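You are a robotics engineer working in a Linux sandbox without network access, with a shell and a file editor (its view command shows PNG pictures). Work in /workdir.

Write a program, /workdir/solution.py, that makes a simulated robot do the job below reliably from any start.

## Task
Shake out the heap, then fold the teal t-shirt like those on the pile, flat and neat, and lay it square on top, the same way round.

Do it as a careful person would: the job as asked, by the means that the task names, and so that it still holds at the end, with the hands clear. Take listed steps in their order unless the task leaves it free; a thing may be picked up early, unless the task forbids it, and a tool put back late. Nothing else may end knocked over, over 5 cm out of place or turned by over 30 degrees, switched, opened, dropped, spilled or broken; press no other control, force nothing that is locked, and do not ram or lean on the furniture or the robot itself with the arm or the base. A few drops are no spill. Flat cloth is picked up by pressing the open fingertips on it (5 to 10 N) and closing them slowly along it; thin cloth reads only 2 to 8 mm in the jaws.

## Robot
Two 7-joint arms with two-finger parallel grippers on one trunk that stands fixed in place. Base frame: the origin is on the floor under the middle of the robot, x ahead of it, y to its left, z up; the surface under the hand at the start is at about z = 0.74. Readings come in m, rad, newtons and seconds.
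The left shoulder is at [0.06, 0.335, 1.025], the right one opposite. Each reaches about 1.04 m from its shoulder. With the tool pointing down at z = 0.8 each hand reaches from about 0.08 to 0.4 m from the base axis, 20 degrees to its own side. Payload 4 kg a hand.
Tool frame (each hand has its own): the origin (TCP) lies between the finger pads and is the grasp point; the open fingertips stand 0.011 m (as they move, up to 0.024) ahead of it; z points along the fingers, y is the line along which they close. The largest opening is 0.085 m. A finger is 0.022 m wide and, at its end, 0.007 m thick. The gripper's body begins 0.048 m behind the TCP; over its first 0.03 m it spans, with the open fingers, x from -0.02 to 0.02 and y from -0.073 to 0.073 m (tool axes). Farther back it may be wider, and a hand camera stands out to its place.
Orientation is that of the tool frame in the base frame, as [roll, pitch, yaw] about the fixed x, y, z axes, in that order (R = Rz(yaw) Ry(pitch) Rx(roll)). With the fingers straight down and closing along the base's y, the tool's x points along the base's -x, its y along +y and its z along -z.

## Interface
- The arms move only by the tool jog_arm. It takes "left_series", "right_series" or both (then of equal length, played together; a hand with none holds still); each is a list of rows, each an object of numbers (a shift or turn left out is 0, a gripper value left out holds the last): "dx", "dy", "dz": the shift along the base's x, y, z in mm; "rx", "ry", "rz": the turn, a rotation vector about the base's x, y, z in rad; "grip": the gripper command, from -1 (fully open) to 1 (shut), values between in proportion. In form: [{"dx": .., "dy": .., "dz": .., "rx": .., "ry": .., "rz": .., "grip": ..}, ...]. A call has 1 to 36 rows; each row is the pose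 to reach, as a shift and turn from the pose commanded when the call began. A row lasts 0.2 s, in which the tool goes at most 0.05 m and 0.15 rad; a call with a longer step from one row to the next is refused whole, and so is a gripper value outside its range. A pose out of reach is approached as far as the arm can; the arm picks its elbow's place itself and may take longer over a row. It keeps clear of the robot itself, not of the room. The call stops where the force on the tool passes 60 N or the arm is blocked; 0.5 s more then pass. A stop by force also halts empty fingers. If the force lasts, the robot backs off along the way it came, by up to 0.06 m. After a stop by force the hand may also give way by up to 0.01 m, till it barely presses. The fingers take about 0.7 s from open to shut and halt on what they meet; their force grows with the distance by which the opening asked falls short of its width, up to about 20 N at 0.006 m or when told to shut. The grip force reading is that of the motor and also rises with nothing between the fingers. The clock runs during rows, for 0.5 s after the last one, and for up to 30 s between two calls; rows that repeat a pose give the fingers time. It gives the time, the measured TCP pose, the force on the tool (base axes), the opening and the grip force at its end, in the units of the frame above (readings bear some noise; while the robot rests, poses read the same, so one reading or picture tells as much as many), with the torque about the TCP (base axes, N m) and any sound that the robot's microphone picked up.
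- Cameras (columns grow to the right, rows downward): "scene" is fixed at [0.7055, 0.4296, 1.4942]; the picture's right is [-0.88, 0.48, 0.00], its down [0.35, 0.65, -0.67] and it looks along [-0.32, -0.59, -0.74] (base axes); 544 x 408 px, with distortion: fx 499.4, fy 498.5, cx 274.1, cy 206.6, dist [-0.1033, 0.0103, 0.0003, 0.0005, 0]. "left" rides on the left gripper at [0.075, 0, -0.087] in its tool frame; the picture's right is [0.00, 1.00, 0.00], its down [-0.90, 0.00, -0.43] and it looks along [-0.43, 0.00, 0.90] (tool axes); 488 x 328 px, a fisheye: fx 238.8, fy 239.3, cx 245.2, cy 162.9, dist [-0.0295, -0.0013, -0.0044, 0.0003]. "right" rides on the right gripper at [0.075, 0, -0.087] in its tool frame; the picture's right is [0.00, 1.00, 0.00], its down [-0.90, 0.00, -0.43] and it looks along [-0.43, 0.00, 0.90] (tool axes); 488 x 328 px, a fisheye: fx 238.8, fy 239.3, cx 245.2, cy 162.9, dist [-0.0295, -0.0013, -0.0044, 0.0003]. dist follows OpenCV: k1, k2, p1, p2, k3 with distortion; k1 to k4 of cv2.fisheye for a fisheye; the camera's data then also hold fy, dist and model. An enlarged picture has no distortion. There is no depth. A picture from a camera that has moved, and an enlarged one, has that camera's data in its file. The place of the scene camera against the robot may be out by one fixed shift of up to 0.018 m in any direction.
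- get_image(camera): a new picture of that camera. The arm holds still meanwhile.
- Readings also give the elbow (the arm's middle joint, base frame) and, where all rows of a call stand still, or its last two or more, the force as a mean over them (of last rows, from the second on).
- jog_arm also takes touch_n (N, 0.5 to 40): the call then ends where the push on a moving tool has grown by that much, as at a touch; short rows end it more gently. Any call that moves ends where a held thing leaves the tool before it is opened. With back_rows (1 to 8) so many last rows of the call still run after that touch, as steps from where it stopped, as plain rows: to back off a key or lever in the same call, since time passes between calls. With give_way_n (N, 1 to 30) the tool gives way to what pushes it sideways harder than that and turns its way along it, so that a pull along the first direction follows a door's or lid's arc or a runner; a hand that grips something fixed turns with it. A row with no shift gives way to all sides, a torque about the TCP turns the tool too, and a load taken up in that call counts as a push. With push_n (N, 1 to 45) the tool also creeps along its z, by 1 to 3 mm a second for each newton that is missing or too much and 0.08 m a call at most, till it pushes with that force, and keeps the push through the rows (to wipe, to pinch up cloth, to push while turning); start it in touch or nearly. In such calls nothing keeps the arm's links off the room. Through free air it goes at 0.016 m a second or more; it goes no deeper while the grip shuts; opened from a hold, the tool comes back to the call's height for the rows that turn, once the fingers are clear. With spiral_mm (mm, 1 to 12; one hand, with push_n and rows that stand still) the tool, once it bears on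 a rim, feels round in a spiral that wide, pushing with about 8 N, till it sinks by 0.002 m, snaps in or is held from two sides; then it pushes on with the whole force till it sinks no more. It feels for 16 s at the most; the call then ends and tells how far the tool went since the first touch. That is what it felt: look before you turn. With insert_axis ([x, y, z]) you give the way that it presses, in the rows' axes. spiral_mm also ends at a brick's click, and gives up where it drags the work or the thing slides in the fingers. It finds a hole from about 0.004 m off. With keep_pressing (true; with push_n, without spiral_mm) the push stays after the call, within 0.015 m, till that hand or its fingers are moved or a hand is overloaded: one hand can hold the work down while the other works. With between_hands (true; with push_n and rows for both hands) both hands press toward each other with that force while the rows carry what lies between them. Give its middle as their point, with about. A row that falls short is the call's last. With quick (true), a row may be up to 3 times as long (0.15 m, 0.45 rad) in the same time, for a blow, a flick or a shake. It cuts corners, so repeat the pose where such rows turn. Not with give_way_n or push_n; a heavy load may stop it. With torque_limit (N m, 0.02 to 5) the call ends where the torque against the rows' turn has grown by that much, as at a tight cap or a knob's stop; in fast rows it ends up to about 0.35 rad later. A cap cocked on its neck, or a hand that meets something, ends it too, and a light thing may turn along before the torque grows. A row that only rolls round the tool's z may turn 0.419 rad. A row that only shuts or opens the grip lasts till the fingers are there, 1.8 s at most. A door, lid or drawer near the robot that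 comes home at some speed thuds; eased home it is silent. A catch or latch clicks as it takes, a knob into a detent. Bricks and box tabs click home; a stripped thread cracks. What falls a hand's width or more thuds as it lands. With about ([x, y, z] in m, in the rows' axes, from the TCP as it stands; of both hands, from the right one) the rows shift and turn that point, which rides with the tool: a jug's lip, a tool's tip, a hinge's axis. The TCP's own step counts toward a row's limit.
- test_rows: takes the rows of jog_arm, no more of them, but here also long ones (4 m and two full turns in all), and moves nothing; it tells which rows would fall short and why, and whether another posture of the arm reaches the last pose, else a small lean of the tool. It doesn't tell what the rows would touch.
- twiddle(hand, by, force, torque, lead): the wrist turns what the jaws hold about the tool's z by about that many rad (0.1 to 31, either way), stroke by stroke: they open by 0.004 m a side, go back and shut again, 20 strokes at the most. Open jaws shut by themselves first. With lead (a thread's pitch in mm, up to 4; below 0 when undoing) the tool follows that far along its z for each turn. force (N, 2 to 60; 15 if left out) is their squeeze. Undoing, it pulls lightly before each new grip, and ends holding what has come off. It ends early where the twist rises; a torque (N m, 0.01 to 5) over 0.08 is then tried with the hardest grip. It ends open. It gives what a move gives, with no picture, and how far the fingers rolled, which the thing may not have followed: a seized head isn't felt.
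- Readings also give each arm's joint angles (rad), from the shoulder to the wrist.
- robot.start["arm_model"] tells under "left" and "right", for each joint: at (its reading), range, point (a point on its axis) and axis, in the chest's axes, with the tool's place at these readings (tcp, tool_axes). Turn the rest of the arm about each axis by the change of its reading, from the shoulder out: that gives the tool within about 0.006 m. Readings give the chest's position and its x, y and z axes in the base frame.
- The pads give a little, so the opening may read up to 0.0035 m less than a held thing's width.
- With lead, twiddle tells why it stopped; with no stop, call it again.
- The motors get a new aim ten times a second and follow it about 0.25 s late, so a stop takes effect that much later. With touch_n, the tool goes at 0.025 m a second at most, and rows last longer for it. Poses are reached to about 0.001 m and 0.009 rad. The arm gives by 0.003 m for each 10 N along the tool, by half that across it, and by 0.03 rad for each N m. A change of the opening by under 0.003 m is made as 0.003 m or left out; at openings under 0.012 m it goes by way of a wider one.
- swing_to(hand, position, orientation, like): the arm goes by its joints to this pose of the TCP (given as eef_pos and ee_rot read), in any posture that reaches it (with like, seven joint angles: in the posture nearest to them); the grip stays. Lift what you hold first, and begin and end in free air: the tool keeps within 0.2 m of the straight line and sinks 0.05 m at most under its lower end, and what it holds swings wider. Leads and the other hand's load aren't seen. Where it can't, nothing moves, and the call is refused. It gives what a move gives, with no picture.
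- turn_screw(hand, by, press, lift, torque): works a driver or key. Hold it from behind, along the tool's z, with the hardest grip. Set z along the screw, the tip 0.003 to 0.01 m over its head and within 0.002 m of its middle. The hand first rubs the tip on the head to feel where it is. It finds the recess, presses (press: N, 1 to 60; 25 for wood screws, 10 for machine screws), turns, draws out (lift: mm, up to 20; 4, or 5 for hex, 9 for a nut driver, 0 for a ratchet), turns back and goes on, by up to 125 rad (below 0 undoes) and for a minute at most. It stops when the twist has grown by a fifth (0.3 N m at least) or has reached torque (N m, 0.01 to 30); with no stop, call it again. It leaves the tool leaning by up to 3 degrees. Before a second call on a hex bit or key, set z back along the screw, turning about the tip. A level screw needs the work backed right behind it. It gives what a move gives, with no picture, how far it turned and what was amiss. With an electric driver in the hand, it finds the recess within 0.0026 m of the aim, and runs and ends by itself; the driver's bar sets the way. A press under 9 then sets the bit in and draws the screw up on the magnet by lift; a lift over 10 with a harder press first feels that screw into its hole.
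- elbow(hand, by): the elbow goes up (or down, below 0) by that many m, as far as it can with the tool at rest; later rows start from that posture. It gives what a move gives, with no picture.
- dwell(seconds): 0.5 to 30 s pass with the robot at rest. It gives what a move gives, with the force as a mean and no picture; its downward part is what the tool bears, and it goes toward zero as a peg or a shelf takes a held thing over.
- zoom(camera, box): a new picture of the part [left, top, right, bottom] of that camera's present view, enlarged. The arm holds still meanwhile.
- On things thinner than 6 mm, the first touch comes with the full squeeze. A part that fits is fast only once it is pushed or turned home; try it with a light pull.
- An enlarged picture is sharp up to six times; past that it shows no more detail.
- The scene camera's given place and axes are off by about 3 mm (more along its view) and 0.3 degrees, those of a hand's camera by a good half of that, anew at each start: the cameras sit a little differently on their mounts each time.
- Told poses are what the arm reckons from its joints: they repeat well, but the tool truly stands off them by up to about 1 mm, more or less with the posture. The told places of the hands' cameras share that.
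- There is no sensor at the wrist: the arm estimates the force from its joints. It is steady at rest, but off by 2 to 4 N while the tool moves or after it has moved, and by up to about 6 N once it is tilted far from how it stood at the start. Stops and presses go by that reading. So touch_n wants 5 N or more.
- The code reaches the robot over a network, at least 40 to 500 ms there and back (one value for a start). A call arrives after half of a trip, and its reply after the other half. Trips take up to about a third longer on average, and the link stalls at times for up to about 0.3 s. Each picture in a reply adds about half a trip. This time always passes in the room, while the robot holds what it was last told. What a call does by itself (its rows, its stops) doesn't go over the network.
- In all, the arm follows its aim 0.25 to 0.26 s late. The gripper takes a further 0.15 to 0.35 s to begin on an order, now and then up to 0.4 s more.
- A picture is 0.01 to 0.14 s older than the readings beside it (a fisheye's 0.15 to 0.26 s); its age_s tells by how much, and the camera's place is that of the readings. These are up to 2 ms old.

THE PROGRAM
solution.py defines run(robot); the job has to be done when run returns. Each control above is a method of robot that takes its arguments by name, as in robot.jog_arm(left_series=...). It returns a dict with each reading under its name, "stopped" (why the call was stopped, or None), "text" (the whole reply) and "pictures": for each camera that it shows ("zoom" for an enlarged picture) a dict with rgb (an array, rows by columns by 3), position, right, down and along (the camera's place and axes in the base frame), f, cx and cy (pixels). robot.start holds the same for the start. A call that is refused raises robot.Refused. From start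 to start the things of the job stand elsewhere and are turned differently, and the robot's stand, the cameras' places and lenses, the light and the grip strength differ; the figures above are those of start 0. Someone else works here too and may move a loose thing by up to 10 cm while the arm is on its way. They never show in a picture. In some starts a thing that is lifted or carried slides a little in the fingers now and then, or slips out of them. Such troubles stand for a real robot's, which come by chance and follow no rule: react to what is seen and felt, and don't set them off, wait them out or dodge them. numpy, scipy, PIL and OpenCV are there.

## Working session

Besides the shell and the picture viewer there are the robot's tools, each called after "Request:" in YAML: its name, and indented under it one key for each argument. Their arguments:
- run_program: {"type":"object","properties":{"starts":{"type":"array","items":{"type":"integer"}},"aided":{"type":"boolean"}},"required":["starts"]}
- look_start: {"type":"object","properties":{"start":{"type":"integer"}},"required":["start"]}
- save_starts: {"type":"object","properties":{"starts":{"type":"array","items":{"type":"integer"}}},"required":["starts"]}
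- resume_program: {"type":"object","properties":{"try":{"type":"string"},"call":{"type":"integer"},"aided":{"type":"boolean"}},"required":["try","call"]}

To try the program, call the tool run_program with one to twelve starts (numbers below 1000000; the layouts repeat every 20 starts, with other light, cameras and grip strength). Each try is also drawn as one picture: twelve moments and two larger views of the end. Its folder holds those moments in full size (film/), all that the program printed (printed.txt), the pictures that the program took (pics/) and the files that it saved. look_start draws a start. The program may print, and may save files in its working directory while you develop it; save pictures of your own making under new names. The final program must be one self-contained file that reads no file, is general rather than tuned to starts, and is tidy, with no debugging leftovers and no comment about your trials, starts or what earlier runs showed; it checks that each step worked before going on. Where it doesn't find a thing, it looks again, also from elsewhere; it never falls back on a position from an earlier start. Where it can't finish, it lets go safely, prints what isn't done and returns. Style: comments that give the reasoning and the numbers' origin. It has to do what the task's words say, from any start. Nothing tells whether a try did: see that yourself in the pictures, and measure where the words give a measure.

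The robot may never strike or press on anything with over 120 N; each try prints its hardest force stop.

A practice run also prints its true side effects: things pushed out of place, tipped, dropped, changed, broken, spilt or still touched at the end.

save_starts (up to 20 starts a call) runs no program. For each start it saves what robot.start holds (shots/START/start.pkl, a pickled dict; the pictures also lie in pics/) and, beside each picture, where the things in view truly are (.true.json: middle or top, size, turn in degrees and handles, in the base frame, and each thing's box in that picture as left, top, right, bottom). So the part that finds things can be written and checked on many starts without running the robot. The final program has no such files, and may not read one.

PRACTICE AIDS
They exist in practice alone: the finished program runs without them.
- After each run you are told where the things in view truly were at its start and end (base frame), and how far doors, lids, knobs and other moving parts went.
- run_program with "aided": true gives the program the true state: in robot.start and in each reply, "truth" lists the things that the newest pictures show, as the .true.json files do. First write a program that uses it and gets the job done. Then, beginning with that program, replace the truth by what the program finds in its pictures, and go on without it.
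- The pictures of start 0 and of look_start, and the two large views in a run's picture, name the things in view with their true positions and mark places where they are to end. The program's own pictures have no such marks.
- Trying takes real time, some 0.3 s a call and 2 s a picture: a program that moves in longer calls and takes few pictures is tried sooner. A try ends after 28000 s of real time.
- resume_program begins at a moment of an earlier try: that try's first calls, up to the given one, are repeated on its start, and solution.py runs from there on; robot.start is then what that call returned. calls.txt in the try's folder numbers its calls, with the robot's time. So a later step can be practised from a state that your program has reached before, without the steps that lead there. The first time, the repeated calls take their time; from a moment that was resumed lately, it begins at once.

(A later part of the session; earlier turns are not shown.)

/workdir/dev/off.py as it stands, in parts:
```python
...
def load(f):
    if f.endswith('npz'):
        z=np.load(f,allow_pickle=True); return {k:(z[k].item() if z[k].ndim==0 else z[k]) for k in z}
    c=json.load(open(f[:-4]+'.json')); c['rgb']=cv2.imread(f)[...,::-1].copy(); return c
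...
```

```bash
cd /workdir && sed -n 1,420p dev/m3.py
```

```text
# ---------------------------------------------------------------- the job

VIEW = {L: at([.35, .14], 1.35, 0, 27), R: at([.35, -.18], 1.35, 0, 27)}
HEM_INSET, SIDE_INSET, SINK = .02, .013, .002
LINE, CUFF_LINE, FOLDED = .138, .143, .333
END_INSET, FOLD_IN, FOLD_OPEN, FOLD_SIDE, TAUT, SPREAD = .025, .014, .056, .043, .004, .004


class Job:
    def __init__(self, robot):
        self.arms = Arms(robot)
        self.pile = self.cams = self.middle = self.ends = self.span = None
        self.on_pile = self.away = False

    def clear(self, hands=HANDS):
        arms = self.arms
        arms.fast({h: at(arms.tip(h), max(arms.tip(h)[2], TABLE + .14)) for h in hands}, jaws(hands, .085))

    def look(self, heaped=False):
        self.clear()
        for h in sorted(HANDS, key=lambda h: SIDE[h] * self.arms.tip(h)[1]):
            self.arms.swing(h, VIEW[h], 55)
        self.cams = [self.arms.picture(h) for h in HANDS]
        if self.pile is None or any(.025 < length(f.drop - self.pile.drop) < .14 for f in find_prints(top_view(self.cams[1], PILE_TOP))):
            self.find_pile()
        m = cloth_mask(self.cams, self.pile, heaped)
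        if m is None:
            raise Miss('the shirt was not found')
        return m

    def look_down(self, xy):
        self.arms.swing(R, at(xy - [.04, 0], 1.2, 0, 22), 45)
        return self.arms.picture(R)

    def find_pile(self):
        seen = [f for cam in self.cams for f in find_prints(top_view(cam, PILE_TOP))]
        places = [f.at(.055, 0) for f in sorted(seen, key=lambda f: f.drop[1])[:1]]
        for xy in places + [np.array([x, y]) for y in (-.55, -.75) for x in (.45, .7)]:
            found = find_prints(top_view(self.look_down(xy), PILE_TOP))
            if found:
                self.pile = min(found, key=lambda f: f.drop[1])
                self.middle = np.clip((LEFT_LIMIT + .015 + rectangle(self.pile, 0)[:, 1].max()) / 2, -.13, -.06)
                return
        raise Miss('the pile was not found')

    def face_up(self):
        return any(length(GRID[drop].mean(0) - self.pile.drop) > .15
                   for cam in self.cams for drop, _ in find_drops(top_view(cam, TABLE + .006)))

    # ---- shaking out

    def pinch_tips(self, m, tips, depth=.02):
        spots = {}
        for h, tip in tips.items():
            xy, inward = tip_spot(m, tip, depth)
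            spots[h] = at(xy, TABLE, heading(h, xy, inward), 0)
        self.arms.pinch(spots, .04)

    def streak(self, hand, shakes):
        arms, other = self.arms, OTHER[hand]
        far, near = np.array({R: ([.76, -.02], [.33, -.24]), L: ([.72, -.15], [.3, .08])}[hand])
        head = radial(hand, far)
        arms.swing(other, VIEW[other], 55)
        arms.fast({**arms.up([hand], .12), other: dict(width=.085)}, {hand: at(far - [.08, 0], 1.2, head, 45)},
                  {hand: at(far, 1.53, head, 85)},
                  *[{hand: at(far - [dx, 0], 1.53 + dz), 'step': .14} for dx, dz in [(.1, -.05), (0, .02)] * shakes],
                  pause(2), {hand: at(near, .93, radial(hand, near), 10), 'step': .075})
        self.cams = [arms.picture(other)]
        m = cloth_mask(self.cams, self.pile)
        if m is None:
            raise Miss('the drawn-out shirt was not seen')
        c = outline(m)
        tip = c[best(c, length(c - near) * ((c - near) @ (far - near) > 0))]
        if length(tip - near) < .25:
            raise Miss('the shirt did not come loose')
        self.pinch_tips(m, {other: tip})

    def shake_out(self, m):
        arms, c = self.arms, outline(m)
        tip = c[best(c, length(c - GRID[m].mean(0)))]
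        hand = R if tip[1] < 0 else L
        self.pinch_tips(m, {hand: tip}, .025)
        self.streak(hand, 2)
        arms.fast(*let_go([hand], .06), arms.up([hand], .1))
        self.streak(OTHER[hand], 1)

    def hang(self, turn=0):
        arms, y = self.arms, self.middle
        span = min(arms.span() - .02, .55)
        arms.fast(arms.up(HANDS, .1), pair(.72, y, 1.15, min(span, .45), 45, turn / 2), pair(.8, y, 1.45, span, 78))
        return arms.stretch() - .008

    def shakes(self, span):
        return [dict(pair(.8 + dx, self.middle, 1.45 + dz, span, 78), step=.14)
                for dx, dz in [(-.06, .03), (.05, -.03), (-.06, .03), (.03, 0)]]

    def lay(self, span):
        arms, y, x = self.arms, self.middle, .94 - max(span - .45, 0) / 6
        arms.fast(*self.shakes(span), dict(pair(x, y, 1.43, span, 88), step=.04), pause(3), dict(pair(x - .05, y, 1.34, span, 80), step=.045),
                  dict(pair(.34, y, .86, min(span, .6), 10), step=.06))
        arms.go(pair(.27, y, TABLE + .02, min(span, .46), 0), *let_go(HANDS, .03), step=.03)
        self.ends, self.span, self.away = [arms.tip(h)[:2] for h in HANDS], span, False

    def lay_away(self, span):
        arms, y = self.arms, self.middle

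        def both(x, z, tilt, inward, step):
            return dict({h: at([x, y + SIDE[h] * span / 2], z, -inward * SIDE[h], tilt) for h in HANDS}, step=step)

        arms.fast(*self.shakes(span), both(.4, 1.44, 72, 58, .065), dict(both(.28, 1.435, 72, 64, .03), rows=7), pause(4))
        arms.fast(both(.34, 1.37, 70, 60, .03), both(.62, 1.1, 50, 42, .055), both(.89, TABLE + .07, 40, 8, .055))
        arms.go(both(.95, TABLE + .012, 40, 8, .03), *let_go(HANDS, .03))
        self.ends, self.span, self.away = [arms.tip(h)[:2] for h in HANDS], span, True

    def lay_from_hem(self, m, corners):
        side = norm(corners[L] - corners[R])
        out, spots = -across(side), {}
        for h in HANDS:
            xy = corner_spot(m, corners[h], out, SIDE[h] * side)
            spots[h] = at(xy, TABLE, heading(h, xy, out), 0)
        self.arms.pinch(spots, .04, least=.003)
        span = self.hang(wrap(bearing(side) - 90))
        (self.lay_away if .41 < span < .5 else self.lay)(span)

    def hang_by(self, m, tips):
        self.pinch_tips(m, dict(zip(HANDS, sorted(tips, key=lambda p: -p[1]))), .018)
        return self.hang()

    def turn_over(self, span):
        arms, span = self.arms, min(span, .5)

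        def both(near, y, z, tilt, step):
            return {L: at([near, y], z, -68, tilt), R: at([.335 + span, y], z, 30, tilt), 'step': step}

        halfway = pair(.72, 0, 1.44, span, 70, 45)
        halfway[L]['head'] = -45
        arms.fast(*self.shakes(span), dict(halfway, step=.06), both(.335, .12, 1.41, 65, .05), pause(3), both(.345, .08, 1.33, 48, .04),
                  both(.39, -.16, 1.05, 10, .06), both(.42, -.19, .85, 10, .07))
        arms.go(arms.up(HANDS, -.06), *let_go(HANDS, .03), step=.03)
        m = self.look()
        c = outline(m)
        hems = [hem for hem in find_hems(m) if norm(hem[2] - hem[1])[0] < -.75]
        corners = min(hems, key=lambda hem: hem[0])[1:] if hems else [c[best(c, c @ [x, 1])] for x in (.8, -.8)]
        if corners[0][0] < corners[1][0] + .25:
            raise Miss('the hem did not come to lie at the side')
        self.lay_from_hem(m, dict(zip(HANDS, corners)))

    def lay_again(self, m):
        c = outline(m)
        hems = [hem for hem in find_hems(m) if norm(hem[2] - hem[1])[1] > .75]
        near, far = ([c[best(c, c @ [x, y])] for y in (.8, -.8)] for x in (-1, 1))
        if self.face_up() and (hems or self.away):
            self.turn_over(self.hang_by(m, near))
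        elif self.away:
            self.lay(self.hang_by(m, near))
        elif hems:
            self.lay_from_hem(m, dict(zip((R, L), min(hems, key=lambda hem: hem[0])[1:])))
        elif self.span < .5 and np.ptp(c[:, 0]) > .52:
            self.lay(self.hang_by(m, far))
        else:
            self.lay(self.hang_by(m, neighbouring_tips(m, self.ends)))

    def flat_frame(self, m):
        if not self.away or self.face_up():
            return None
        frame = centre_line(m, .06, .38)
        top, hem = ends(m, frame, np.linspace(-.15, .15, 31))
        widths = sides(m, frame, np.linspace(.1, .6, 21))
        offset = collar_offset(m, frame)
        self.note('flat', frame.yaw, offset, top[::5], hem[::5], widths.min(1), widths.max(1))
        if abs(offset) < .03 and top.max() < .065 and hem.min() > .62 and widths.min() > .2:
            collar = frame.at(0, offset)
            return Frame(collar, norm(frame.at(hem.mean(), 0) - collar))

    def spread(self):
        for turn in range(12):
            m = self.look(heaped=self.ends is None)
            frame = self.flat_frame(m)
            if frame:
                return m, frame
            if self.ends and np.ptp(GRID[m][:, 0]) > .2:
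                self.lay_again(m)
            else:
                self.shake_out(m)
                self.lay(self.hang())
        raise Miss('the shirt did not come to lie flat')

    # ---- folding

    def fold_side(self, m, frame, hand):
        arms, other, out = self.arms, OTHER[hand], SIDE[hand] * frame.left
        c = outline(m)
        a, b = frame.local(c)
        b *= SIDE[hand]
        hem = corner_spot(m, c[best(c, a + b)], frame.up, out)
        cuff = tip_spot(m, c[best(c, b - .35 * a - (a > .28))], .018)[0]
        tilt = {L: 45, R: 15}[other]
        spots = {hand: at(hem, TABLE, radial(hand, hem), 20), other: at(cuff, TABLE, 80 * SIDE[hand], tilt)}
        arms.pinch(spots, .036, crossed=True)
        radius = {hand: (hem - frame.drop) @ out - LINE, other: (cuff - frame.drop) @ out - CUFF_LINE}
        self.note('flap', radius[hand], radius[other])

        def arc(inward, up):
            return {h: at(s['tip'][:2] - inward * radius[h] * out + (TAUT if h == hand else -TAUT) * frame.up,
                          TABLE + .012 + up * radius[h], None, None if h == hand else tilt + 8 * inward) for h, s in spots.items()}

        arms.go(arc(.05, .2), arc(.85, .95), arc(1.15, .85), arc(1.85, .15), arc(1.9, .03), *let_go(HANDS), step=.02)
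        return self.tuck(frame, hand)

    def tuck(self, frame, hand):
        arms = self.arms
        for tries_left in 2, 1, 0:
            m = self.look()
            c = outline(m)
            a, b = frame.local(c)
            i = np.argmax(b * SIDE[hand])
            self.note('widest', a[i], b[i])
            if abs(b[i]) < LINE + .02:
                return m
            if a[i] > .35 or not tries_left:
                raise Miss('the side did not stay folded in')
            self.pinch_tips(m, {hand: c[i]}, .013)
            middle, end = (frame.at(a[i], SIDE[hand] * to) for to in (LINE - .01, .06))
            arms.go(arms.up([hand], .03), {hand: at(middle, TABLE + .07)}, {hand: at(end, TABLE + .03)}, *let_go([hand]), step=.025)

    def fold_over(self, m):
        arms, frame = self.arms, centre_line(m, .04, .6)
        widths = sides(m, frame, np.linspace(.1, .62, 11))
        self.note('strip', frame.yaw, collar_offset(m, frame), *widths)
        if widths.min() < LINE - .04:
            raise Miss('the sides were folded too far')
        b = [1, -1] * np.clip(widths[:, 0] - END_INSET, .095, .115)
        a = ends(m, frame, b)[0] + .018
        self.note('over', a, b)
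        arms.pinch({h: at(frame.at(a[i], b[i]), TABLE + .001, -15 * SIDE[h], 0) for i, h in enumerate(HANDS)}, .036, least=.003)

        def arc(part, z, tilt):
            return {h: at(frame.at(a[i] + 2 * part * (FOLDED - a[i]), b[i] + .002 * SIDE[h]), TABLE + z, None, tilt) for i, h in enumerate(HANDS)}

        arms.go(arc(.03, .04, None), arc(.42, .26, 10), arc(.6, .24, 10), step=.035)
        arms.go(arc(.95, .055, 20), arc(1, .028, 15), *let_go(HANDS), step=.028)

    def lay_on_pile(self, m):
        arms, frame = self.arms, centre_line(m, .1, .26)
        drops = [f.drop for cam in self.cams for f in find_prints(top_view(cam, TABLE + .028)) if read(m, f.drop[None])[0]]
        if not drops:
            raise Miss('the print does not show on the folded shirt')
        b = [1, -1] * (sides(m, frame, .05) - FOLD_SIDE)
        spots = frame.at(ends(m, frame, b)[0] + FOLD_IN, b)
        here, span = Frame(spots.mean(0), -across(norm(spots[0] - spots[1]))), length(spots[0] - spots[1]) + SPREAD
        to_drop, aside = here.local(np.mean(drops, 0))
        self.note('packet', frame.yaw, here.yaw, to_drop, aside, *sides(m, frame, np.linspace(.04, .28, 7)))
        self.find_pile()
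        arms.pinch({h: at(xy, TABLE + .002, here.yaw - 90, tilt) for h, xy, tilt in zip(HANDS, spots, (25, -10))}, FOLD_OPEN, least=.0055)
        size = to_drop + .218
        goal = self.pile.shifted(-(.097 + to_drop - .018) / 2, 0)

        def hands(left, right, yaw, head, tilt):
            way = radial(R, right)
            return {L: at(left, left[2], head, tilt), R: at(right, right[2], way, 0, yaw - 90 - way), 'far': .724}

        def ridge(f, a, z, head, tilt):
            return hands(np.r_[f.at(a, span / 2), z], np.r_[f.at(a, -span / 2), z], f.yaw, head, tilt)

        for skew in range(16):
            cos, sin = unit(skew)
            along = unit(goal.yaw + skew - 90)
            left = np.r_[goal.at(size + .012, span / 2) - size * sin * along, PILE_TOP + .018 + size * cos]
            if length(left - SHOULDER[L]) < 1.052:
                break
        right, lower = left + span * np.r_[cos * along, sin], np.r_[.025 * across(along), .055]
        self.note('start', size, float(skew))
        arms.go(ridge(here, .005, TABLE + .04, here.yaw - 90, 25), ridge(here, .1, PILE_TOP + size + .03, -75, 45), step=.03)
        self.on_pile = True
        arms.go(hands(left, right, goal.yaw + skew, radial(L, left), 70), pause(5), step=.03, short=.03)
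        arms.go(hands(left - lower, right - lower, goal.yaw + skew, radial(L, left), 70), ridge(goal, .035, PILE_TOP + .05, -80, 45),
                ridge(goal, 0, PILE_TOP + .022, -85, 40), *let_go(HANDS), step=.025)
        self.clear()
        arms.swing(L, VIEW[L], 55)

    def check_pile(self):
        self.cams = [self.look_down(self.pile.at(.055, 0))]
        found = [f for f in find_prints(top_view(self.cams[0], PILE_TOP + .025)) if length(f.drop - self.pile.drop) < .15]
        teal = tealness(top_view(self.cams[0], PILE_TOP + .008))
        m = ndi.binary_fill_holes(blobs(teal > np.median(teal[fill(rectangle(self.pile, 0))]) / 2, .003)[0])
        a, b = self.pile.local(outline(m))
        self.note('outline', a.min(), a.max(), *sides(m, self.pile, np.linspace(-.09, .19, 8)))
        if not found:
            raise Miss('the print does not show on the pile')
        self.note('on pile', *self.pile.local(found[0].drop), found[0].yaw - self.pile.yaw)
        if length(found[0].drop - self.pile.drop) > .02 or abs(wrap(found[0].yaw - self.pile.yaw)) > 5:
            raise Miss('the shirt does not lie square on the pile')
        if max(NEAR - .007 - a.min(), a.max() - COLLAR - .007, abs(b).max() - HALF - .004) > .022:
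            raise Miss('the shirt sticks out beyond the pile')

    def take_back(self):
        arms = self.arms
        self.clear()
        arms.swing(L, VIEW[L], 55)
        self.on_pile = False
        for a, b in (.12, .05), (-.06, 0), (.12, -.08):
            xy = self.pile.at(a, b)
            try:
                arms.pinch({R: at(xy, PILE_TOP + .003, radial(R, xy), 0)}, .04)
            except Miss:
                arms.fast(arms.up([R], .1))
                continue
            arms.go({R: at(self.pile.at(.15, 0), PILE_TOP + .55, 0, 45)})
            return self.recover()

    def note(self, *things):
        pass

    def recover(self):
        arms = self.arms
        arms.held.clear()
        for h in HANDS:
            if arms.holds(h) and arms.tip(h)[2] > TABLE + .1:
                arms.fast(jaws([OTHER[h]], .085, 4))
                arms.swing(OTHER[h], VIEW[OTHER[h]], 55)
                arms.fast({h: at([.55, -.06], max(arms.tip(h)[2], 1.05), -25 * SIDE[h], 30)}, {h: at([.5, -.06], TABLE + .14, None, 10)})
                break
        arms.fast(jaws(HANDS, .04, 4))
        self.ends, self.away = None, False


def run(robot):
    job = Job(robot)
    for attempt in range(3):
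        try:
            if job.on_pile:
                job.take_back()
            m, frame = job.spread()
            for hand in R, L:
                m = job.fold_side(m, frame, hand)
            job.fold_over(m)
            job.lay_on_pile(job.look())
            job.check_pile()
            return
        except (Miss, robot.Refused) as problem:
            print('not done:', problem)
            job.recover()
```

```bash
cd /workdir && sed -n 421,1000p dev/m3.py
```

```text
(no output)
```

```bash
cd /workdir && ls; ls -d */021_* 2>/dev/null; cat dev/folds.py; cat dev/looks.py; cat dev/dry.py
```

```text
dev
geo.py
pics
runs
shots
solution.py
start0
runs/021_start0
runs/021_start10
runs/021_start11
runs/021_start12
runs/021_start14
runs/021_start15
runs/021_start17
runs/021_start18
runs/021_start2
runs/021_start4
runs/021_start7
runs/021_start8
import sys,glob,cv2,numpy as np
run=sys.argv[1]; starts=sys.argv[2].split(','); n=int(sys.argv[3]) if len(sys.argv)>3 else 6; w=1500//n; rows=[]
for s in starts:
    d=f'runs/{run}_start{s}/'; ims=[]
    log=open(d+'log.txt').read(); import re
    h=[int(x) for x in re.findall(r'fold_side@(\d+)',log)]
    fs=[f for f in sorted(glob.glob(d+'look*.png')) if h and int(f[-7:-4])>=h[0]-2][:5]+sorted(glob.glob(d+'pile*.png'))
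    if len(fs)>n: fs=fs[:n-1]+fs[-1:]
    for f in fs:
        im=cv2.imread(f)
        if 'look' in f: im=im[70:450,50:430]
        im=cv2.resize(im,(w,w),interpolation=cv2.INTER_AREA); cv2.putText(im,f'{s}/{f[-7:-4]}',(2,12),0,.45,(0,0,255)); ims.append(im)
    while len(ims)<n: ims.append(np.zeros((w,w,3),np.uint8))
    rows.append(np.hstack(ims))
cv2.imwrite('pics/t.png',np.vstack(rows))
import glob,cv2,numpy as np,sys,json,os
run=sys.argv[1]; starts=sys.argv[2].split(','); first=int(sys.argv[3]) if len(sys.argv)>3 else 0; n=int(sys.argv[4]) if len(sys.argv)>4 else 9; w=1500//n
rows=[]
for s in starts:
    ims=[]
    for f in sorted(glob.glob(f'runs/{run}_start{s}/look*.png'))[first:first+n]:
        im=cv2.imread(f); t=f.replace('look','truth').replace('png','json')
        ts=[x for x in sorted(glob.glob(f'runs/{run}_start{s}/truth*.json')) if x<=t]
        if ts:
            T=json.load(open(ts[-1]))
            for p,c in zip(T['own_corners']+[T['neck']],[(0,255,255),(0,255,255),(255,0,0),(255,0,0),(255,255,255)]): cv2.drawMarker(im,(int((.36-p[1])/.002),int((1.1-p[0])/.002)),c,cv2.MARKER_TILTED_CROSS,12,3)
        im=cv2.resize(im[70:470,40:440],(w,w),interpolation=cv2.INTER_AREA); cv2.putText(im,f'{s}/{f[-7:-4]}',(2,12),0,.4,(0,0,255)); ims.append(im)
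    while len(ims)<n: ims.append(np.zeros((w,w,3),np.uint8))
    rows.append(np.hstack(ims))
cv2.imwrite('pics/t.png',np.vstack(rows))
import sys; sys.path.insert(0,'/workdir/dev')
import fake,pickle
exec(open('/workdir/dev/clean.py').read())
for a in sys.argv[2:]: exec(a)
def shape(f,pts): return fill(np.array([f.at(a,b) for a,b in pts]+[f.at(a,-b) for a,b in pts[::-1]]))
FLAT=[(.68,.228),(.26,.228),(.26,.29),(.1,.3),(.03,.135),(0,.07),(.016,0)]; STRIP=[(.68,.14),(.03,.14),(0,.07),(.016,0)]; PACK=[(.355,.14),(.03,.14),(0,.07),(.016,0)]
find_drops=lambda *a:[]; PR=[[]]; find_prints=lambda *a:PR[0]; top_view=lambda *a:None
M=[shape(Frame(np.array([.28,-.1]),unit(0)),FLAT)]
cloth_mask=lambda *a,**k:M[0]
PILES=pickle.load(open('/workdir/dev/piles.pkl','rb'))
def new(s):
    j=Job(fake.Fake()); j.pile=Frame(*PILES[s]); j.middle=np.clip((.19+rectangle(j.pile,0)[:,1].max())/2,-.13,-.06); j.find_pile=lambda:j.look_down(j.pile.at(.055,0)); j.look(); return j
def attempt(name,f):
    print(name)
    try: f()
    except Miss as e: print('   MISS',e)
if 'u' in sys.argv[1]:
  for s in 7,12:
    j=new(s); r=j.arms.robot; y=j.middle
    r.span=.45; m=shape(Frame(np.array([.02,y]),unit(5)),FLAT)&(GRID[...,0]>.25); j.span=.6; attempt('hem',lambda:j.lay_again(m)); j.look()
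    M[0]=m=shape(Frame(np.array([.28,y]),unit(0)),FLAT); r.span=.58; attempt('T',lambda:j.lay_again(m)); j.look()
    j.away=True; j.face_up=lambda:True; M[0]=shape(Frame(np.array([.56,-.6]),unit(90)),FLAT)&(GRID[...,1]>-.28); r.span=.48; attempt('turn',lambda:j.lay_again(m))
if 'f' in sys.argv[1]:
    for s in 7,8,12,18,10:
        j=new(s); j.note=lambda *a:print('    ',a[0],*[np.round(x,3) for x in a[1:]]) if a[0] in('start',) or s==7 else 0
        f=Frame(np.array([.28,j.middle]),unit(2)); M[0]=m=shape(f,FLAT); j.away=True; fr=j.flat_frame(m)
        j.tuck=lambda *a:m
        for h in R,L: attempt('side %d %s'%(s,h),lambda:j.fold_side(m,fr,h)); j.look()
        attempt('over',lambda:j.fold_over(shape(f,STRIP))); j.look()
        PR[0]=[f.shifted(.345+.13,0)]; attempt('pile',lambda:j.lay_on_pile(shape(Frame(f.at(.7,0),-f.up),PACK))); PR[0]=[]
        attempt('back',j.take_back)
if 't' in sys.argv[1]:
    j=new(7); f=Frame(np.array([.28,j.middle]),unit(2)); M[0]=shape(f,STRIP)|shape(f,[(.22,.1),(.15,.2),(.1,.1)])
    for h in R,L: attempt('tuck',lambda:j.tuck(f,h))
```

```bash
cd /workdir && python3 dev/folds.py 021 2,10,14,17 5 && for s in 2 10 14 17; do echo == $s; grep -E "strip|over |packet|start|outline|on pile|flat|TRUE" runs/021_start$s/log.txt | tail -14; done; ls runs/021_start10 runs/021_start10/pics | head -80
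```

```text
== 2
   TRUE [[685,199],[770,-276],[228,-373],[284,118],[435,-107]] 0.67
   TRUE [[973,122],[973,-338],[434,-343],[447,139],[307,-112]] 0.94
   flat -196 -4 [35,15,9,10,2,18,34] [680,682,682,679,679,677,675] [239,240] [294,297]
   TRUE [[977,119],[968,-163],[429,-119],[447,139],[313,-109]] 0.7
   TRUE [[972,-46],[971,-142],[429,-120],[413,-30],[312,-113]] 0.5
   strip 264 -2 [123,126,128,130,132,133,133,135,135,134,134] [124,127,127,127,127,134,136,136,136,137,135]
   over [36,34] [98,-99]
   TRUE [[981,-46],[979,-115],[868,-218],[890,-58],[917,-105]] 0.24
   packet -393 2 115 -3 [140,139,137,137,137,138,136] [143,136,138,140,136,133,131]
   start 333 0
   outline -129 245 [139,139,138,138,142,146,147,141] [134,138,139,141,145,150,154,148]
   on pile 5 -2 -445
   TRUE [[156,44],[166,-61],[137,-96],[119,37],[230,-14]] [[-123,-130],[206,-144],[217,133],[-116,137]] 0.816
   TRUE [[555,-32],[551,-169],[567,-78],[501,-47],[573,-68]] 0.11
== 10
   TRUE [[332,219],[461,106],[361,-439],[699,-145],[427,-415]] 0.57
   TRUE [[777,78],[798,-388],[235,-330],[267,107],[308,-274]] 0.75
   TRUE [[958,107],[967,-349],[395,-362],[415,112],[301,-149]] 0.92
   flat 2 -14 [30,13,9,13,3,24,42] [681,681,683,682,684,684,686] [237,237] [294,287]
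   TRUE [[960,105],[949,-160],[382,-131],[415,112],[303,-151]] 0.73
   TRUE [[964,-52],[951,-140],[380,-135],[406,-139],[303,-151]] 0.5
   strip 4 -4 [127,127,128,128,131,131,130,128,129,134,136] [127,122,128,129,133,134,134,131,131,134,131]
   over [42,36] [102,-102]
   TRUE [[982,-68],[964,-137],[866,-164],[858,-47],[894,-104]] 0.24
   packet 4 2 89 17 [145,140,136,135,138,138,139] [143,140,138,137,135,130,125]
   start 307 3
   outline -117 232 [148,142,146,144,146,150,154,158] [128,132,138,144,146,152,158,155]
   on pile -5 17 -3
   TRUE [[203,70],[192,-50],[140,-75],[113,87],[217,16]] [[-115,-118],[186,-160],[202,154],[-98,146]] 0.819
== 14
   TRUE [[607,-196],[278,-358],[694,-210],[311,115],[495,115]] 0.5
   TRUE [[691,171],[773,-290],[239,-393],[256,92],[439,-126]] 0.66
   TRUE [[962,94],[968,-358],[391,-349],[418,121],[298,-140]] 0.93
   flat 348 -8 [37,17,13,16,4,22,39] [686,686,686,685,683,683,682] [238,238] [294,287]
   TRUE [[963,83],[949,-177],[396,-114],[419,121],[299,-140]] 0.73
   TRUE [[959,-50],[952,-152],[401,-127],[419,-121],[300,-140]] 0.5
   strip 2 2 [125,125,125,128,128,130,132,137,137,139,140] [122,118,126,127,131,137,141,140,138,136,134]
   over [36,37] [100,-97]
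   TRUE [[969,-49],[966,-142],[848,-130],[853,-59],[901,-114]] 0.24
   packet 5 2 108 12 [138,143,139,137,138,136,134] [144,141,139,139,137,136,136]
   start 326 0
   outline -123 229 [144,146,146,145,145,146,144,142] [130,133,137,144,148,156,163,135]
   on pile -1 17 -180
   TRUE [[159,49],[176,-84],[124,-30],[104,36],[213,14]] [[-109,144],[-118,-127],[181,-168],[214,129]] 0.816
== 17
   TRUE [[338,-11],[269,-265],[728,-248],[667,125],[722,34]] 0.56
   TRUE [[836,80],[755,-376],[276,-358],[368,85],[292,-40]] 0.82
   TRUE [[961,117],[974,-356],[442,-388],[411,149],[304,-140]] 0.93
   flat 3 6 [42,22,3,17,15,20,34] [682,682,683,683,683,682,682] [239,239] [309,290]
   TRUE [[965,108],[960,-172],[419,-175],[411,149],[310,-142]] 0.71
   TRUE [[965,-54],[963,-154],[424,-181],[439,-122],[313,-146]] 0.5
   strip 2 0 [131,131,127,126,128,130,132,134,137,138,138] [126,129,131,129,129,135,135,135,135,136,136]
   over [41,40] [115,-111]
   TRUE [[976,-72],[972,-153],[851,-205],[865,-105],[891,-122]] 0.24
   packet 282 -2 102 -7 [147,147,147,144,140,138,134] [152,146,144,145,143,141,141]
   start 320 0
   outline -129 235 [141,143,142,143,145,148,151,152] [146,149,155,160,165,168,168,150]
   on pile -4 -15 -5
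   TRUE [[173,54],[165,-95],[113,-83],[139,32],[214,-23]] [[-103,137],[-122,-145],[177,-175],[208,149]] 0.823
runs/021_start10:
calls.txt
film
film.png
log.txt
look007.png
look011.png
look017.png
look028.png
look040.png
look053.png
look062.png
look071.png
look081.png
mask007.npz
mask011.npz
mask017.npz
mask028.npz
mask040.npz
mask053.npz
mask062.npz
mask071.npz
mask081.npz
pics
pile094.png
printed.txt
solution.py
truth004.json
truth005.json
truth007.json
truth011.json
truth017.json
truth027.json
truth028.json
truth039.json
truth040.json
truth052.json
truth053.json
truth061.json
truth062.json
truth070.json
truth071.json
truth080.json
truth081.json
truth083.json
truth093.json

runs/021_start10/pics:
000_left.json
000_left.png
000_right.json
000_right.png
000_scene.json
000_scene.png
006_left.json
006_left.png
007_right.json
007_right.png
010_right.json
010_right.png
016_left.json
016_left.png
025_right.json
025_right.png
040_left.json
040_left.png
041_right.json
041_right.png
057_left.json
057_left.png
058_right.json
058_right.png
074_left.json
074_left.png
075_right.json
075_right.png
086_left.json
086_left.png
087_right.json
087_right.png
```

View /workdir/pics/t.png

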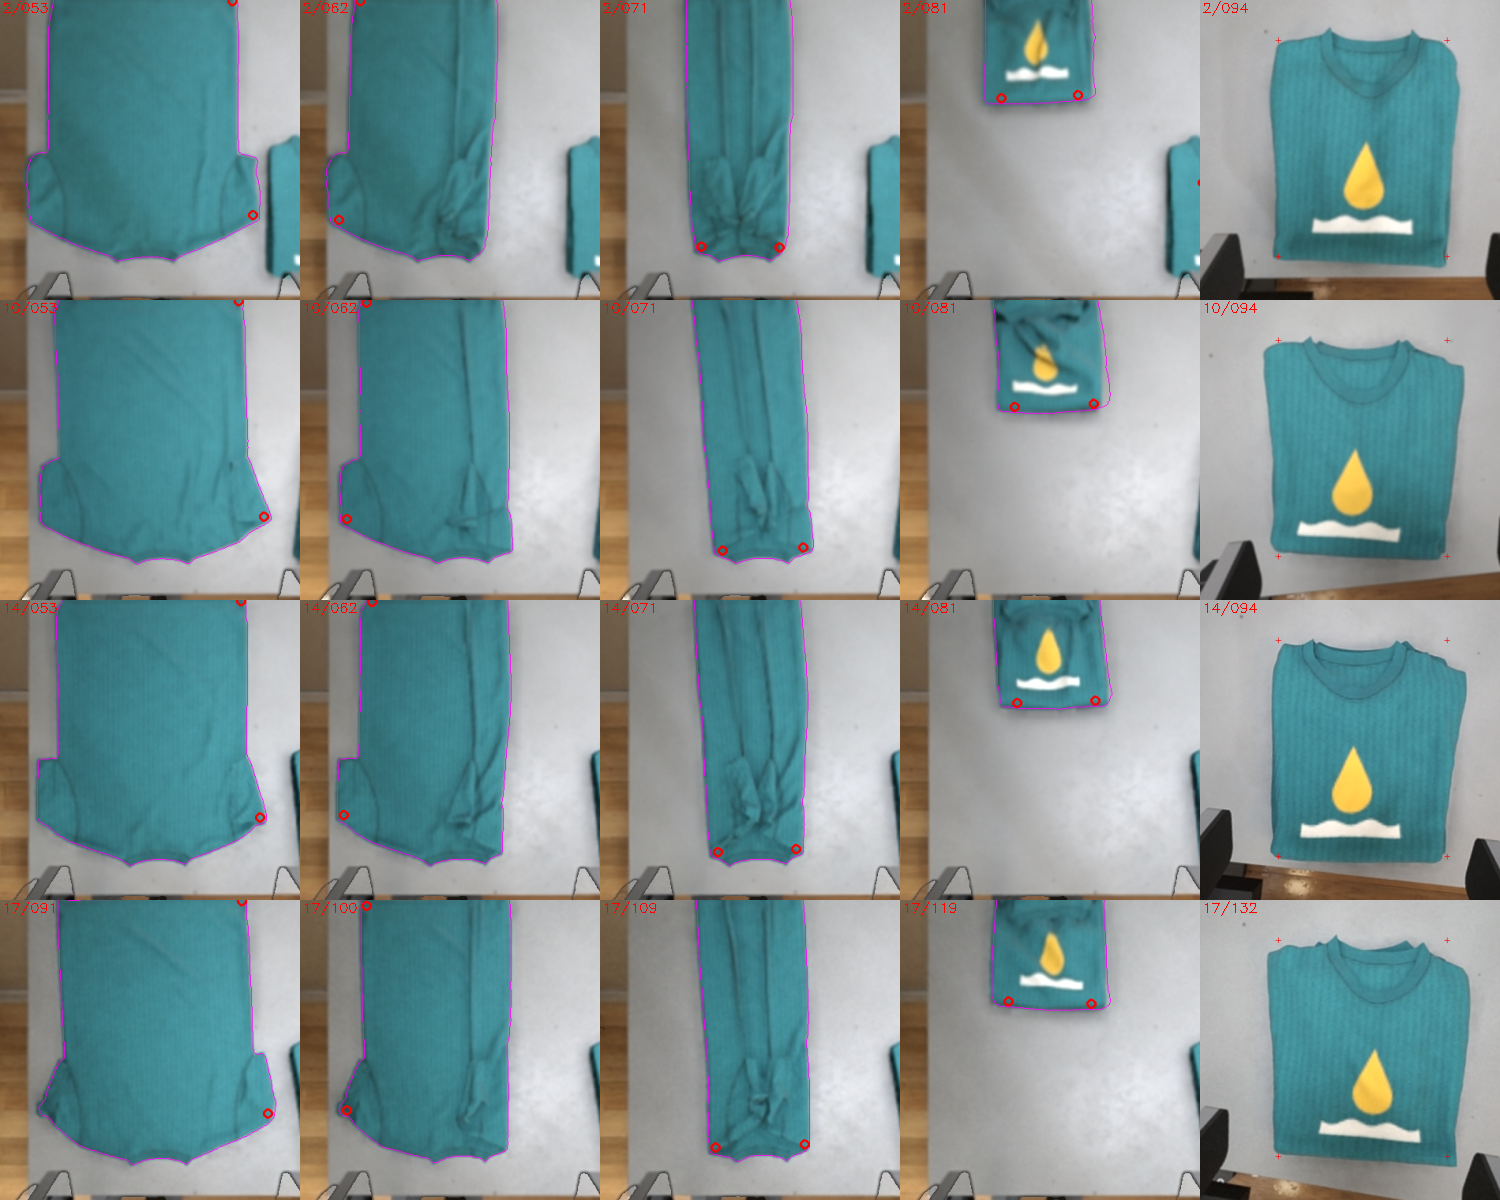

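```bash
cd /workdir && ls runs/021_start10/pics | grep png | tail -22; grep -nE "fold_over|lay_on|snap" runs/021_start10/log.txt | cut -c1-200; cat runs/021_start10/pics/*_scene.json | head -30
```

```text
016_left.png
025_right.png
040_left.png
041_right.png
057_left.png
058_right.png
074_left.png
075_right.png
086_left.png
087_right.png
097_left.png
098_right.png
105_scene.png
107_scene.png
111_left.png
112_right.png
115_right.png
121_scene.png
123_scene.png
125_scene.png
129_right.png
130_zoom.png
79:== fold_over
85:75 jog_a fold_over<f t=303/2307 l[669,-24,1001] w3.9 F0 q0.4,-0.5 r[685,-233,1002] w3.9 F-0 q-0.2,-0.3 
86:   snap fold_over
87:76 jog_a fold_over<f t=308/2397 l[892,-5,785] w25.2 F1 q0.3,-0.6 r[914,-220,787] w25.2 F-0 q-0.1,-0.1 
88:   snap fold_over
93:== lay_on_pile
100:87 jog_a lay_on_pile<f t=348/2625 l[783,-8,1126] w7.2 F0 q0.0,1.0 r[785,-227,1133] w8.1 F-2 q0.0,-1.8 
101:   snap lay_on_pile
102:88 jog_a lay_on_pile<f t=353/2710 l[626,-518,1105] w7.5 F0 q1.0,0.5 r[626,-734,1135] w8.1 F-1 q-0.7,-1.1 
103:   snap lay_on_pile
104:89 jog_a lay_on_pile<f t=360/2839 l[322,-502,821] w25.2 F2 q1.2,0.6 r[299,-726,825] w25.2 F-1 q-1.4,-1.1 
105:   snap lay_on_pile
106:90 jog_a clear<lay_on_pile t=362/2868 l[322,-503,898] w85.2 F-0 q1.2,0.5 r[299,-727,902] w85.2 F-2 q-1.5,-1.0 
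107:91 swing swing<lay_on_pile t=367/2873 l[339,140,1370] w85.2 F1 q-0.4,-0.9 r[299,-727,902] w85.2 F-2 q-1.5,-1.0 
113:shake_out@7 661 hang_by@28 525 lay_from_hem@40 456 fold_side@53 fold_side@62 fold_over@71 lay_on_pile@81 calls 94 real 2881
{"position": [0.7104, 0.4341, 1.4659], "right": [-0.8872, 0.4614, 0.0], "down": [0.3135, 0.6029, -0.7336], "along": [-0.3385, -0.6509, -0.6796], "f": 499.4, "cx": 274.1, "cy": 206.6, "fy": 498.5, "dist": [-0.1033, 0.0103, 0.0003, 0.0005, 0], "model": "radial", "age_s": 0.079}{"position": [0.7104, 0.4341, 1.4659], "right": [-0.8872, 0.4614, 0.0], "down": [0.3135, 0.6029, -0.7336], "along": [-0.3385, -0.6509, -0.6796], "f": 499.4, "cx": 274.1, "cy": 206.6, "fy": 498.5, "dist": [-0.1033, 0.0103, 0.0003, 0.0005, 0], "model": "radial", "age_s": 0.068}{"position": [0.7104, 0.4341, 1.4659], "right": [-0.8872, 0.4614, 0.0], "down": [0.3135, 0.6029, -0.7336], "along": [-0.3385, -0.6509, -0.6796], "f": 499.4, "cx": 274.1, "cy": 206.6, "fy": 498.5, "dist": [-0.1033, 0.0103, 0.0003, 0.0005, 0], "model": "radial", "age_s": 0.069}{"position": [0.7104, 0.4341, 1.4659], "right": [-0.8872, 0.4614, 0.0], "down": [0.3135, 0.6029, -0.7336], "along": [-0.3385, -0.6509, -0.6796], "f": 499.4, "cx": 274.1, "cy": 206.6, "fy": 498.5, "dist": [-0.1033, 0.0103, 0.0003, 0.0005, 0], "model": "radial", "age_s": 0.068}{"position": [0.7104, 0.4341, 1.4659], "right": [-0.8872, 0.4614, 0.0], "down": [0.3135, 0.6029, -0.7336], "along": [-0.3385, -0.6509, -0.6796], "f": 499.4, "cx": 274.1, "cy": 206.6, "fy": 498.5, "dist": [-0.1033, 0.0103, 0.0003, 0.0005, 0], "model": "radial", "age_s": 0.071}{"position": [0.7104, 0.4341, 1.4659], "right": [-0.8872, 0.4614, 0.0], "down": [0.3135, 0.6029, -0.7336], "along": [-0.3385, -0.6509, -0.6796], "f": 499.4, "cx": 274.1, "cy": 206.6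, "fy": 498.5, "dist": [-0.1033, 0.0103, 0.0003, 0.0005, 0], "model": "radial", "age_s": 0.093}
```

```bash
cd /workdir && python3 - <<'E'
import cv2,glob,numpy as np
rows=[]
for s in 2,10,14,17:
    fs=sorted(glob.glob(f'runs/021_start{s}/pics/*_scene.png'))[1:][-5:]
    ims=[cv2.resize(cv2.imread(f)[0:408,0:544],(400,300),interpolation=cv2.INTER_AREA) for f in fs[:2]+fs[2:4]]
    rows.append(np.hstack(ims))
cv2.imwrite('pics/t.png',np.vstack(rows))
ims=[cv2.resize(cv2.imread(sorted(glob.glob(f'runs/021_start{s}/pics/*_scene.png'))[-5+k])[100:400,0:330],None,fx=1.2,fy=1.2,interpolation=cv2.INTER_CUBIC) for k in (0,1) for s in (2,10,14,17)]
cv2.imwrite('pics/t2.png',np.vstack([np.hstack(ims[:4]),np.hstack(ims[4:])]))
E
```

```text
(no output)
```

View /workdir/pics/t.png

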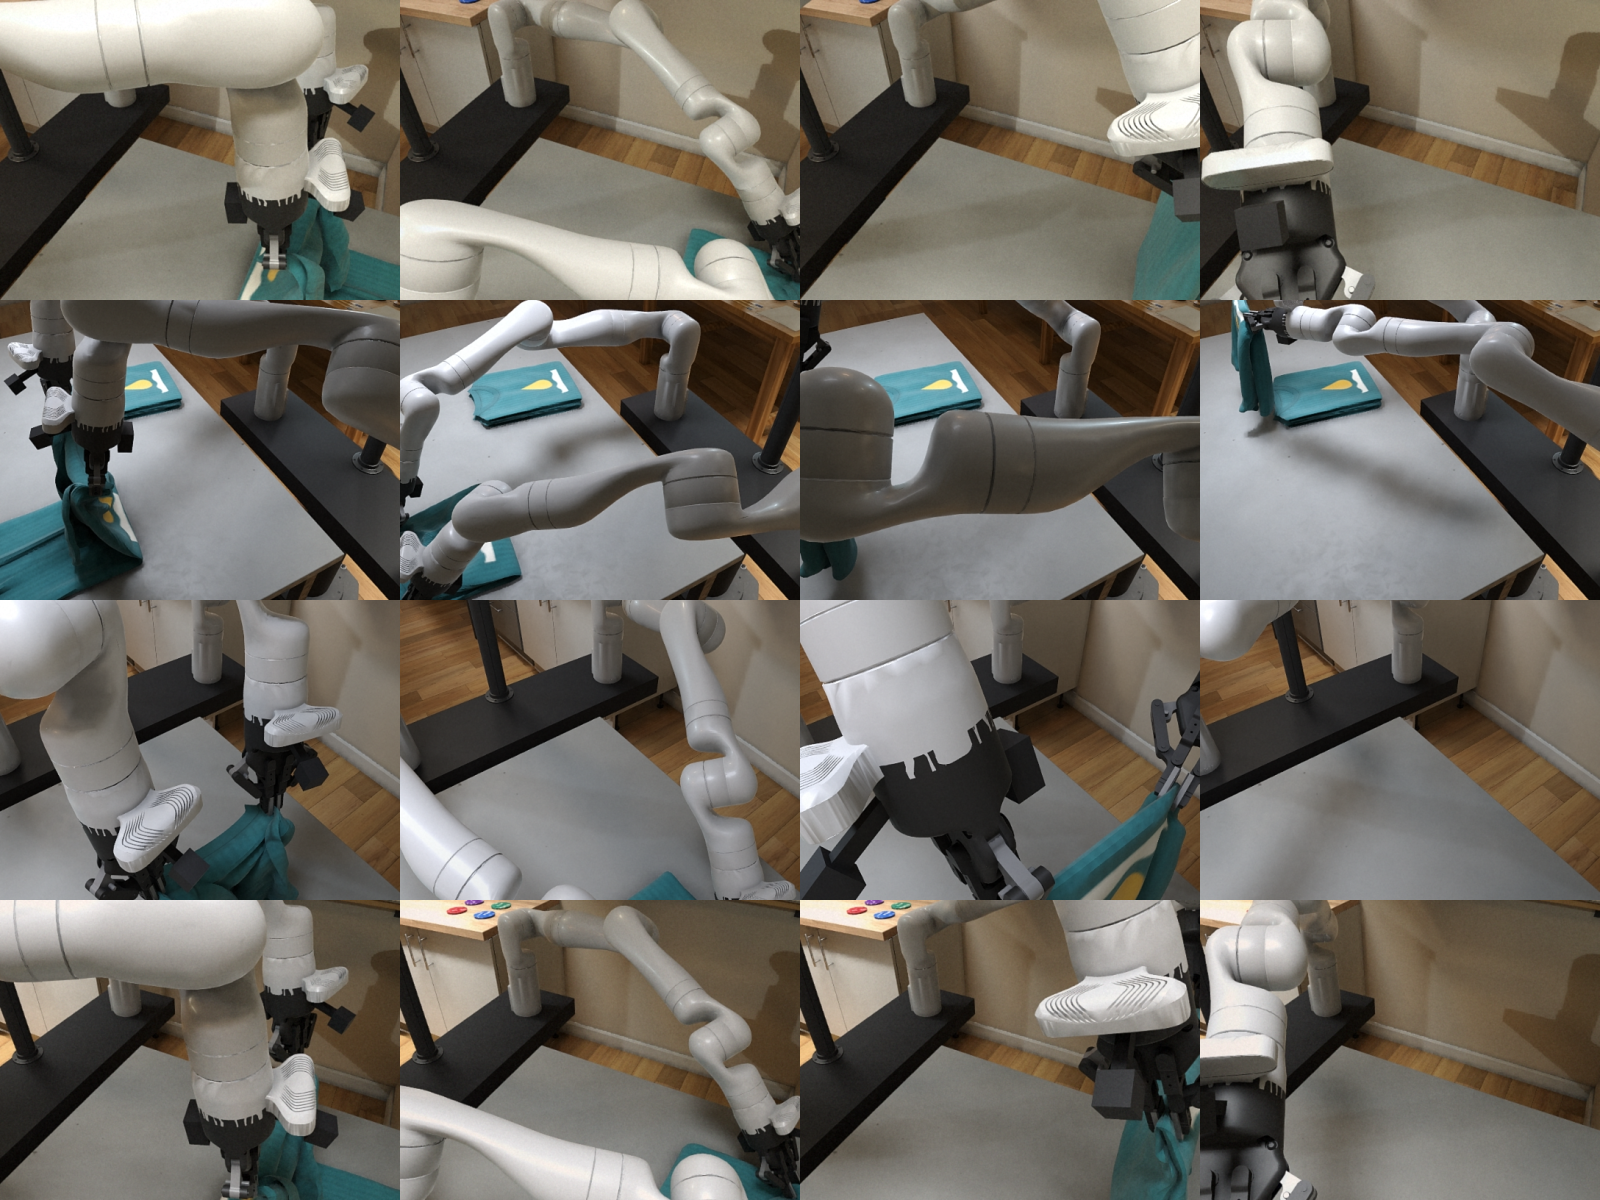

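```bash
cd /workdir && python3 - <<'E'
import json,glob
for s in 0,1,2,3,7,12:
    f=sorted(glob.glob(f'shots/{s}/pics/*.true.json'))
    seen=set()
    for x in f:
        T=json.load(open(x))
        for t in (T if isinstance(T,list) else T.get('things',[])):
            n=t.get('name')
            if n not in seen and ('pile' in n or 'stack' in n or s==0):
                seen.add(n); print(s,{k:v for k,v in t.items() if k!='box'})
E
cat runs/021_start10/truth093.json; cat runs/021_start10/printed.txt | tail -20
```

```text
0 {'name': 'teal t-shirt', 'centre': [0.494, -0.145, 0.793], 'corners': [[0.438, -0.047, 0.753], [0.434, -0.24, 0.838], [0.599, -0.248, 0.757], [0.577, -0.042, 0.747]], 'top_z': 0.902, 'own_corners': [[0.574, -0.175, 0.742], [0.546, -0.16, 0.742], [0.591, -0.064, 0.751], [0.571, -0.097, 0.748]], 'lies_open': 0.11, 'neck': [0.465, -0.153, 0.836]}
{"name": "teal t-shirt", "centre": [0.442, -0.634, 0.792], "corners": [[0.268, -0.736, 0.811], [0.563, -0.808, 0.792], [0.611, -0.497, 0.804], [0.311, -0.475, 0.787]], "top_z": 0.819, "own_corners": [[0.603, -0.581, 0.79], [0.58, -0.699, 0.787], [0.526, -0.719, 0.789], [0.515, -0.555, 0.788]], "lies_open": 0.29, "neck": [0.612, -0.636, 0.781]}variant 10 {}
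CHECK OK
shake_out@7 661 hang_by@28 525 lay_from_hem@40 456 fold_side@53 fold_side@62 fold_over@71 lay_on_pile@81 calls 94 real 2881
```

```bash
cd /workdir && python3 - <<'E'
import json,glob
for s in 0,1,2,3,7,12:
    f=sorted(glob.glob(f'shots/{s}/pics/*.true.json'))
    for x in f:
        T=json.load(open(x))
        for t in (T if isinstance(T,list) else T.get('things',[])):
            if 'neck' not in t: print(s,x[-20:],{k:v for k,v in t.items() if k!='box'})
E
cat runs/021_start10/calls.txt | tail -5; ls runs/021_start10/film
```

```text
95 361.6 s jog_arm
96 367.0 s swing_to
97 371.9 s swing_to
98 372.0 s get_image
99 372.3 s zoom
00_0s.png
01_28s.png
02_62s.png
03_87s.png
04_109s.png
05_148s.png
06_177s.png
07_226s.png
08_272s.png
09_304s.png
10_348s.png
11_372s.png
```

```bash
cd /workdir && ls shots/0/pics; cat shots/0/pics/000_scene.true.json; echo; cat shots/10/pics/000_scene.true.json; echo; grep -l -i "pile\|stack" shots/*/pics/*.true.json | head; grep -rn -i "pile" runs/021_start10/*.txt | head -5
```

```text
000_left.json
000_left.png
000_left.true.json
000_right.json
000_right.png
000_right.true.json
000_scene.json
000_scene.png
000_scene.true.json
{"time_s": 0.0, "things": [{"name": "teal t-shirt", "centre": [0.494, -0.145, 0.793], "corners": [[0.438, -0.047, 0.753], [0.434, -0.24, 0.838], [0.599, -0.248, 0.757], [0.577, -0.042, 0.747]], "top_z": 0.902, "own_corners": [[0.574, -0.175, 0.742], [0.546, -0.16, 0.742], [0.591, -0.064, 0.751], [0.571, -0.097, 0.748]], "lies_open": 0.11, "neck": [0.465, -0.153, 0.836], "box": [158, 149, 280, 293]}]}
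{"time_s": 0.0, "things": [{"name": "teal t-shirt", "centre": [0.498, -0.122, 0.78], "corners": [[0.378, -0.056, 0.751], [0.423, -0.257, 0.743], [0.633, -0.162, 0.747], [0.568, -0.04, 0.789]], "top_z": 0.874, "own_corners": [[0.372, -0.118, 0.742], [0.519, -0.111, 0.741], [0.4, -0.244, 0.741], [0.42, -0.058, 0.741]], "lies_open": 0.13, "neck": [0.633, -0.152, 0.743], "box": [155, 216, 308, 324]}]}
runs/021_start10/log.txt:93:== lay_on_pile
runs/021_start10/log.txt:100:87 jog_a lay_on_pile<f t=348/2625 l[783,-8,1126] w7.2 F0 q0.0,1.0 r[785,-227,1133] w8.1 F-2 q0.0,-1.8 
runs/021_start10/log.txt:101:   snap lay_on_pile
runs/021_start10/log.txt:102:88 jog_a lay_on_pile<f t=353/2710 l[626,-518,1105] w7.5 F0 q1.0,0.5 r[626,-734,1135] w8.1 F-1 q-0.7,-1.1 
runs/021_start10/log.txt:103:   snap lay_on_pile
```

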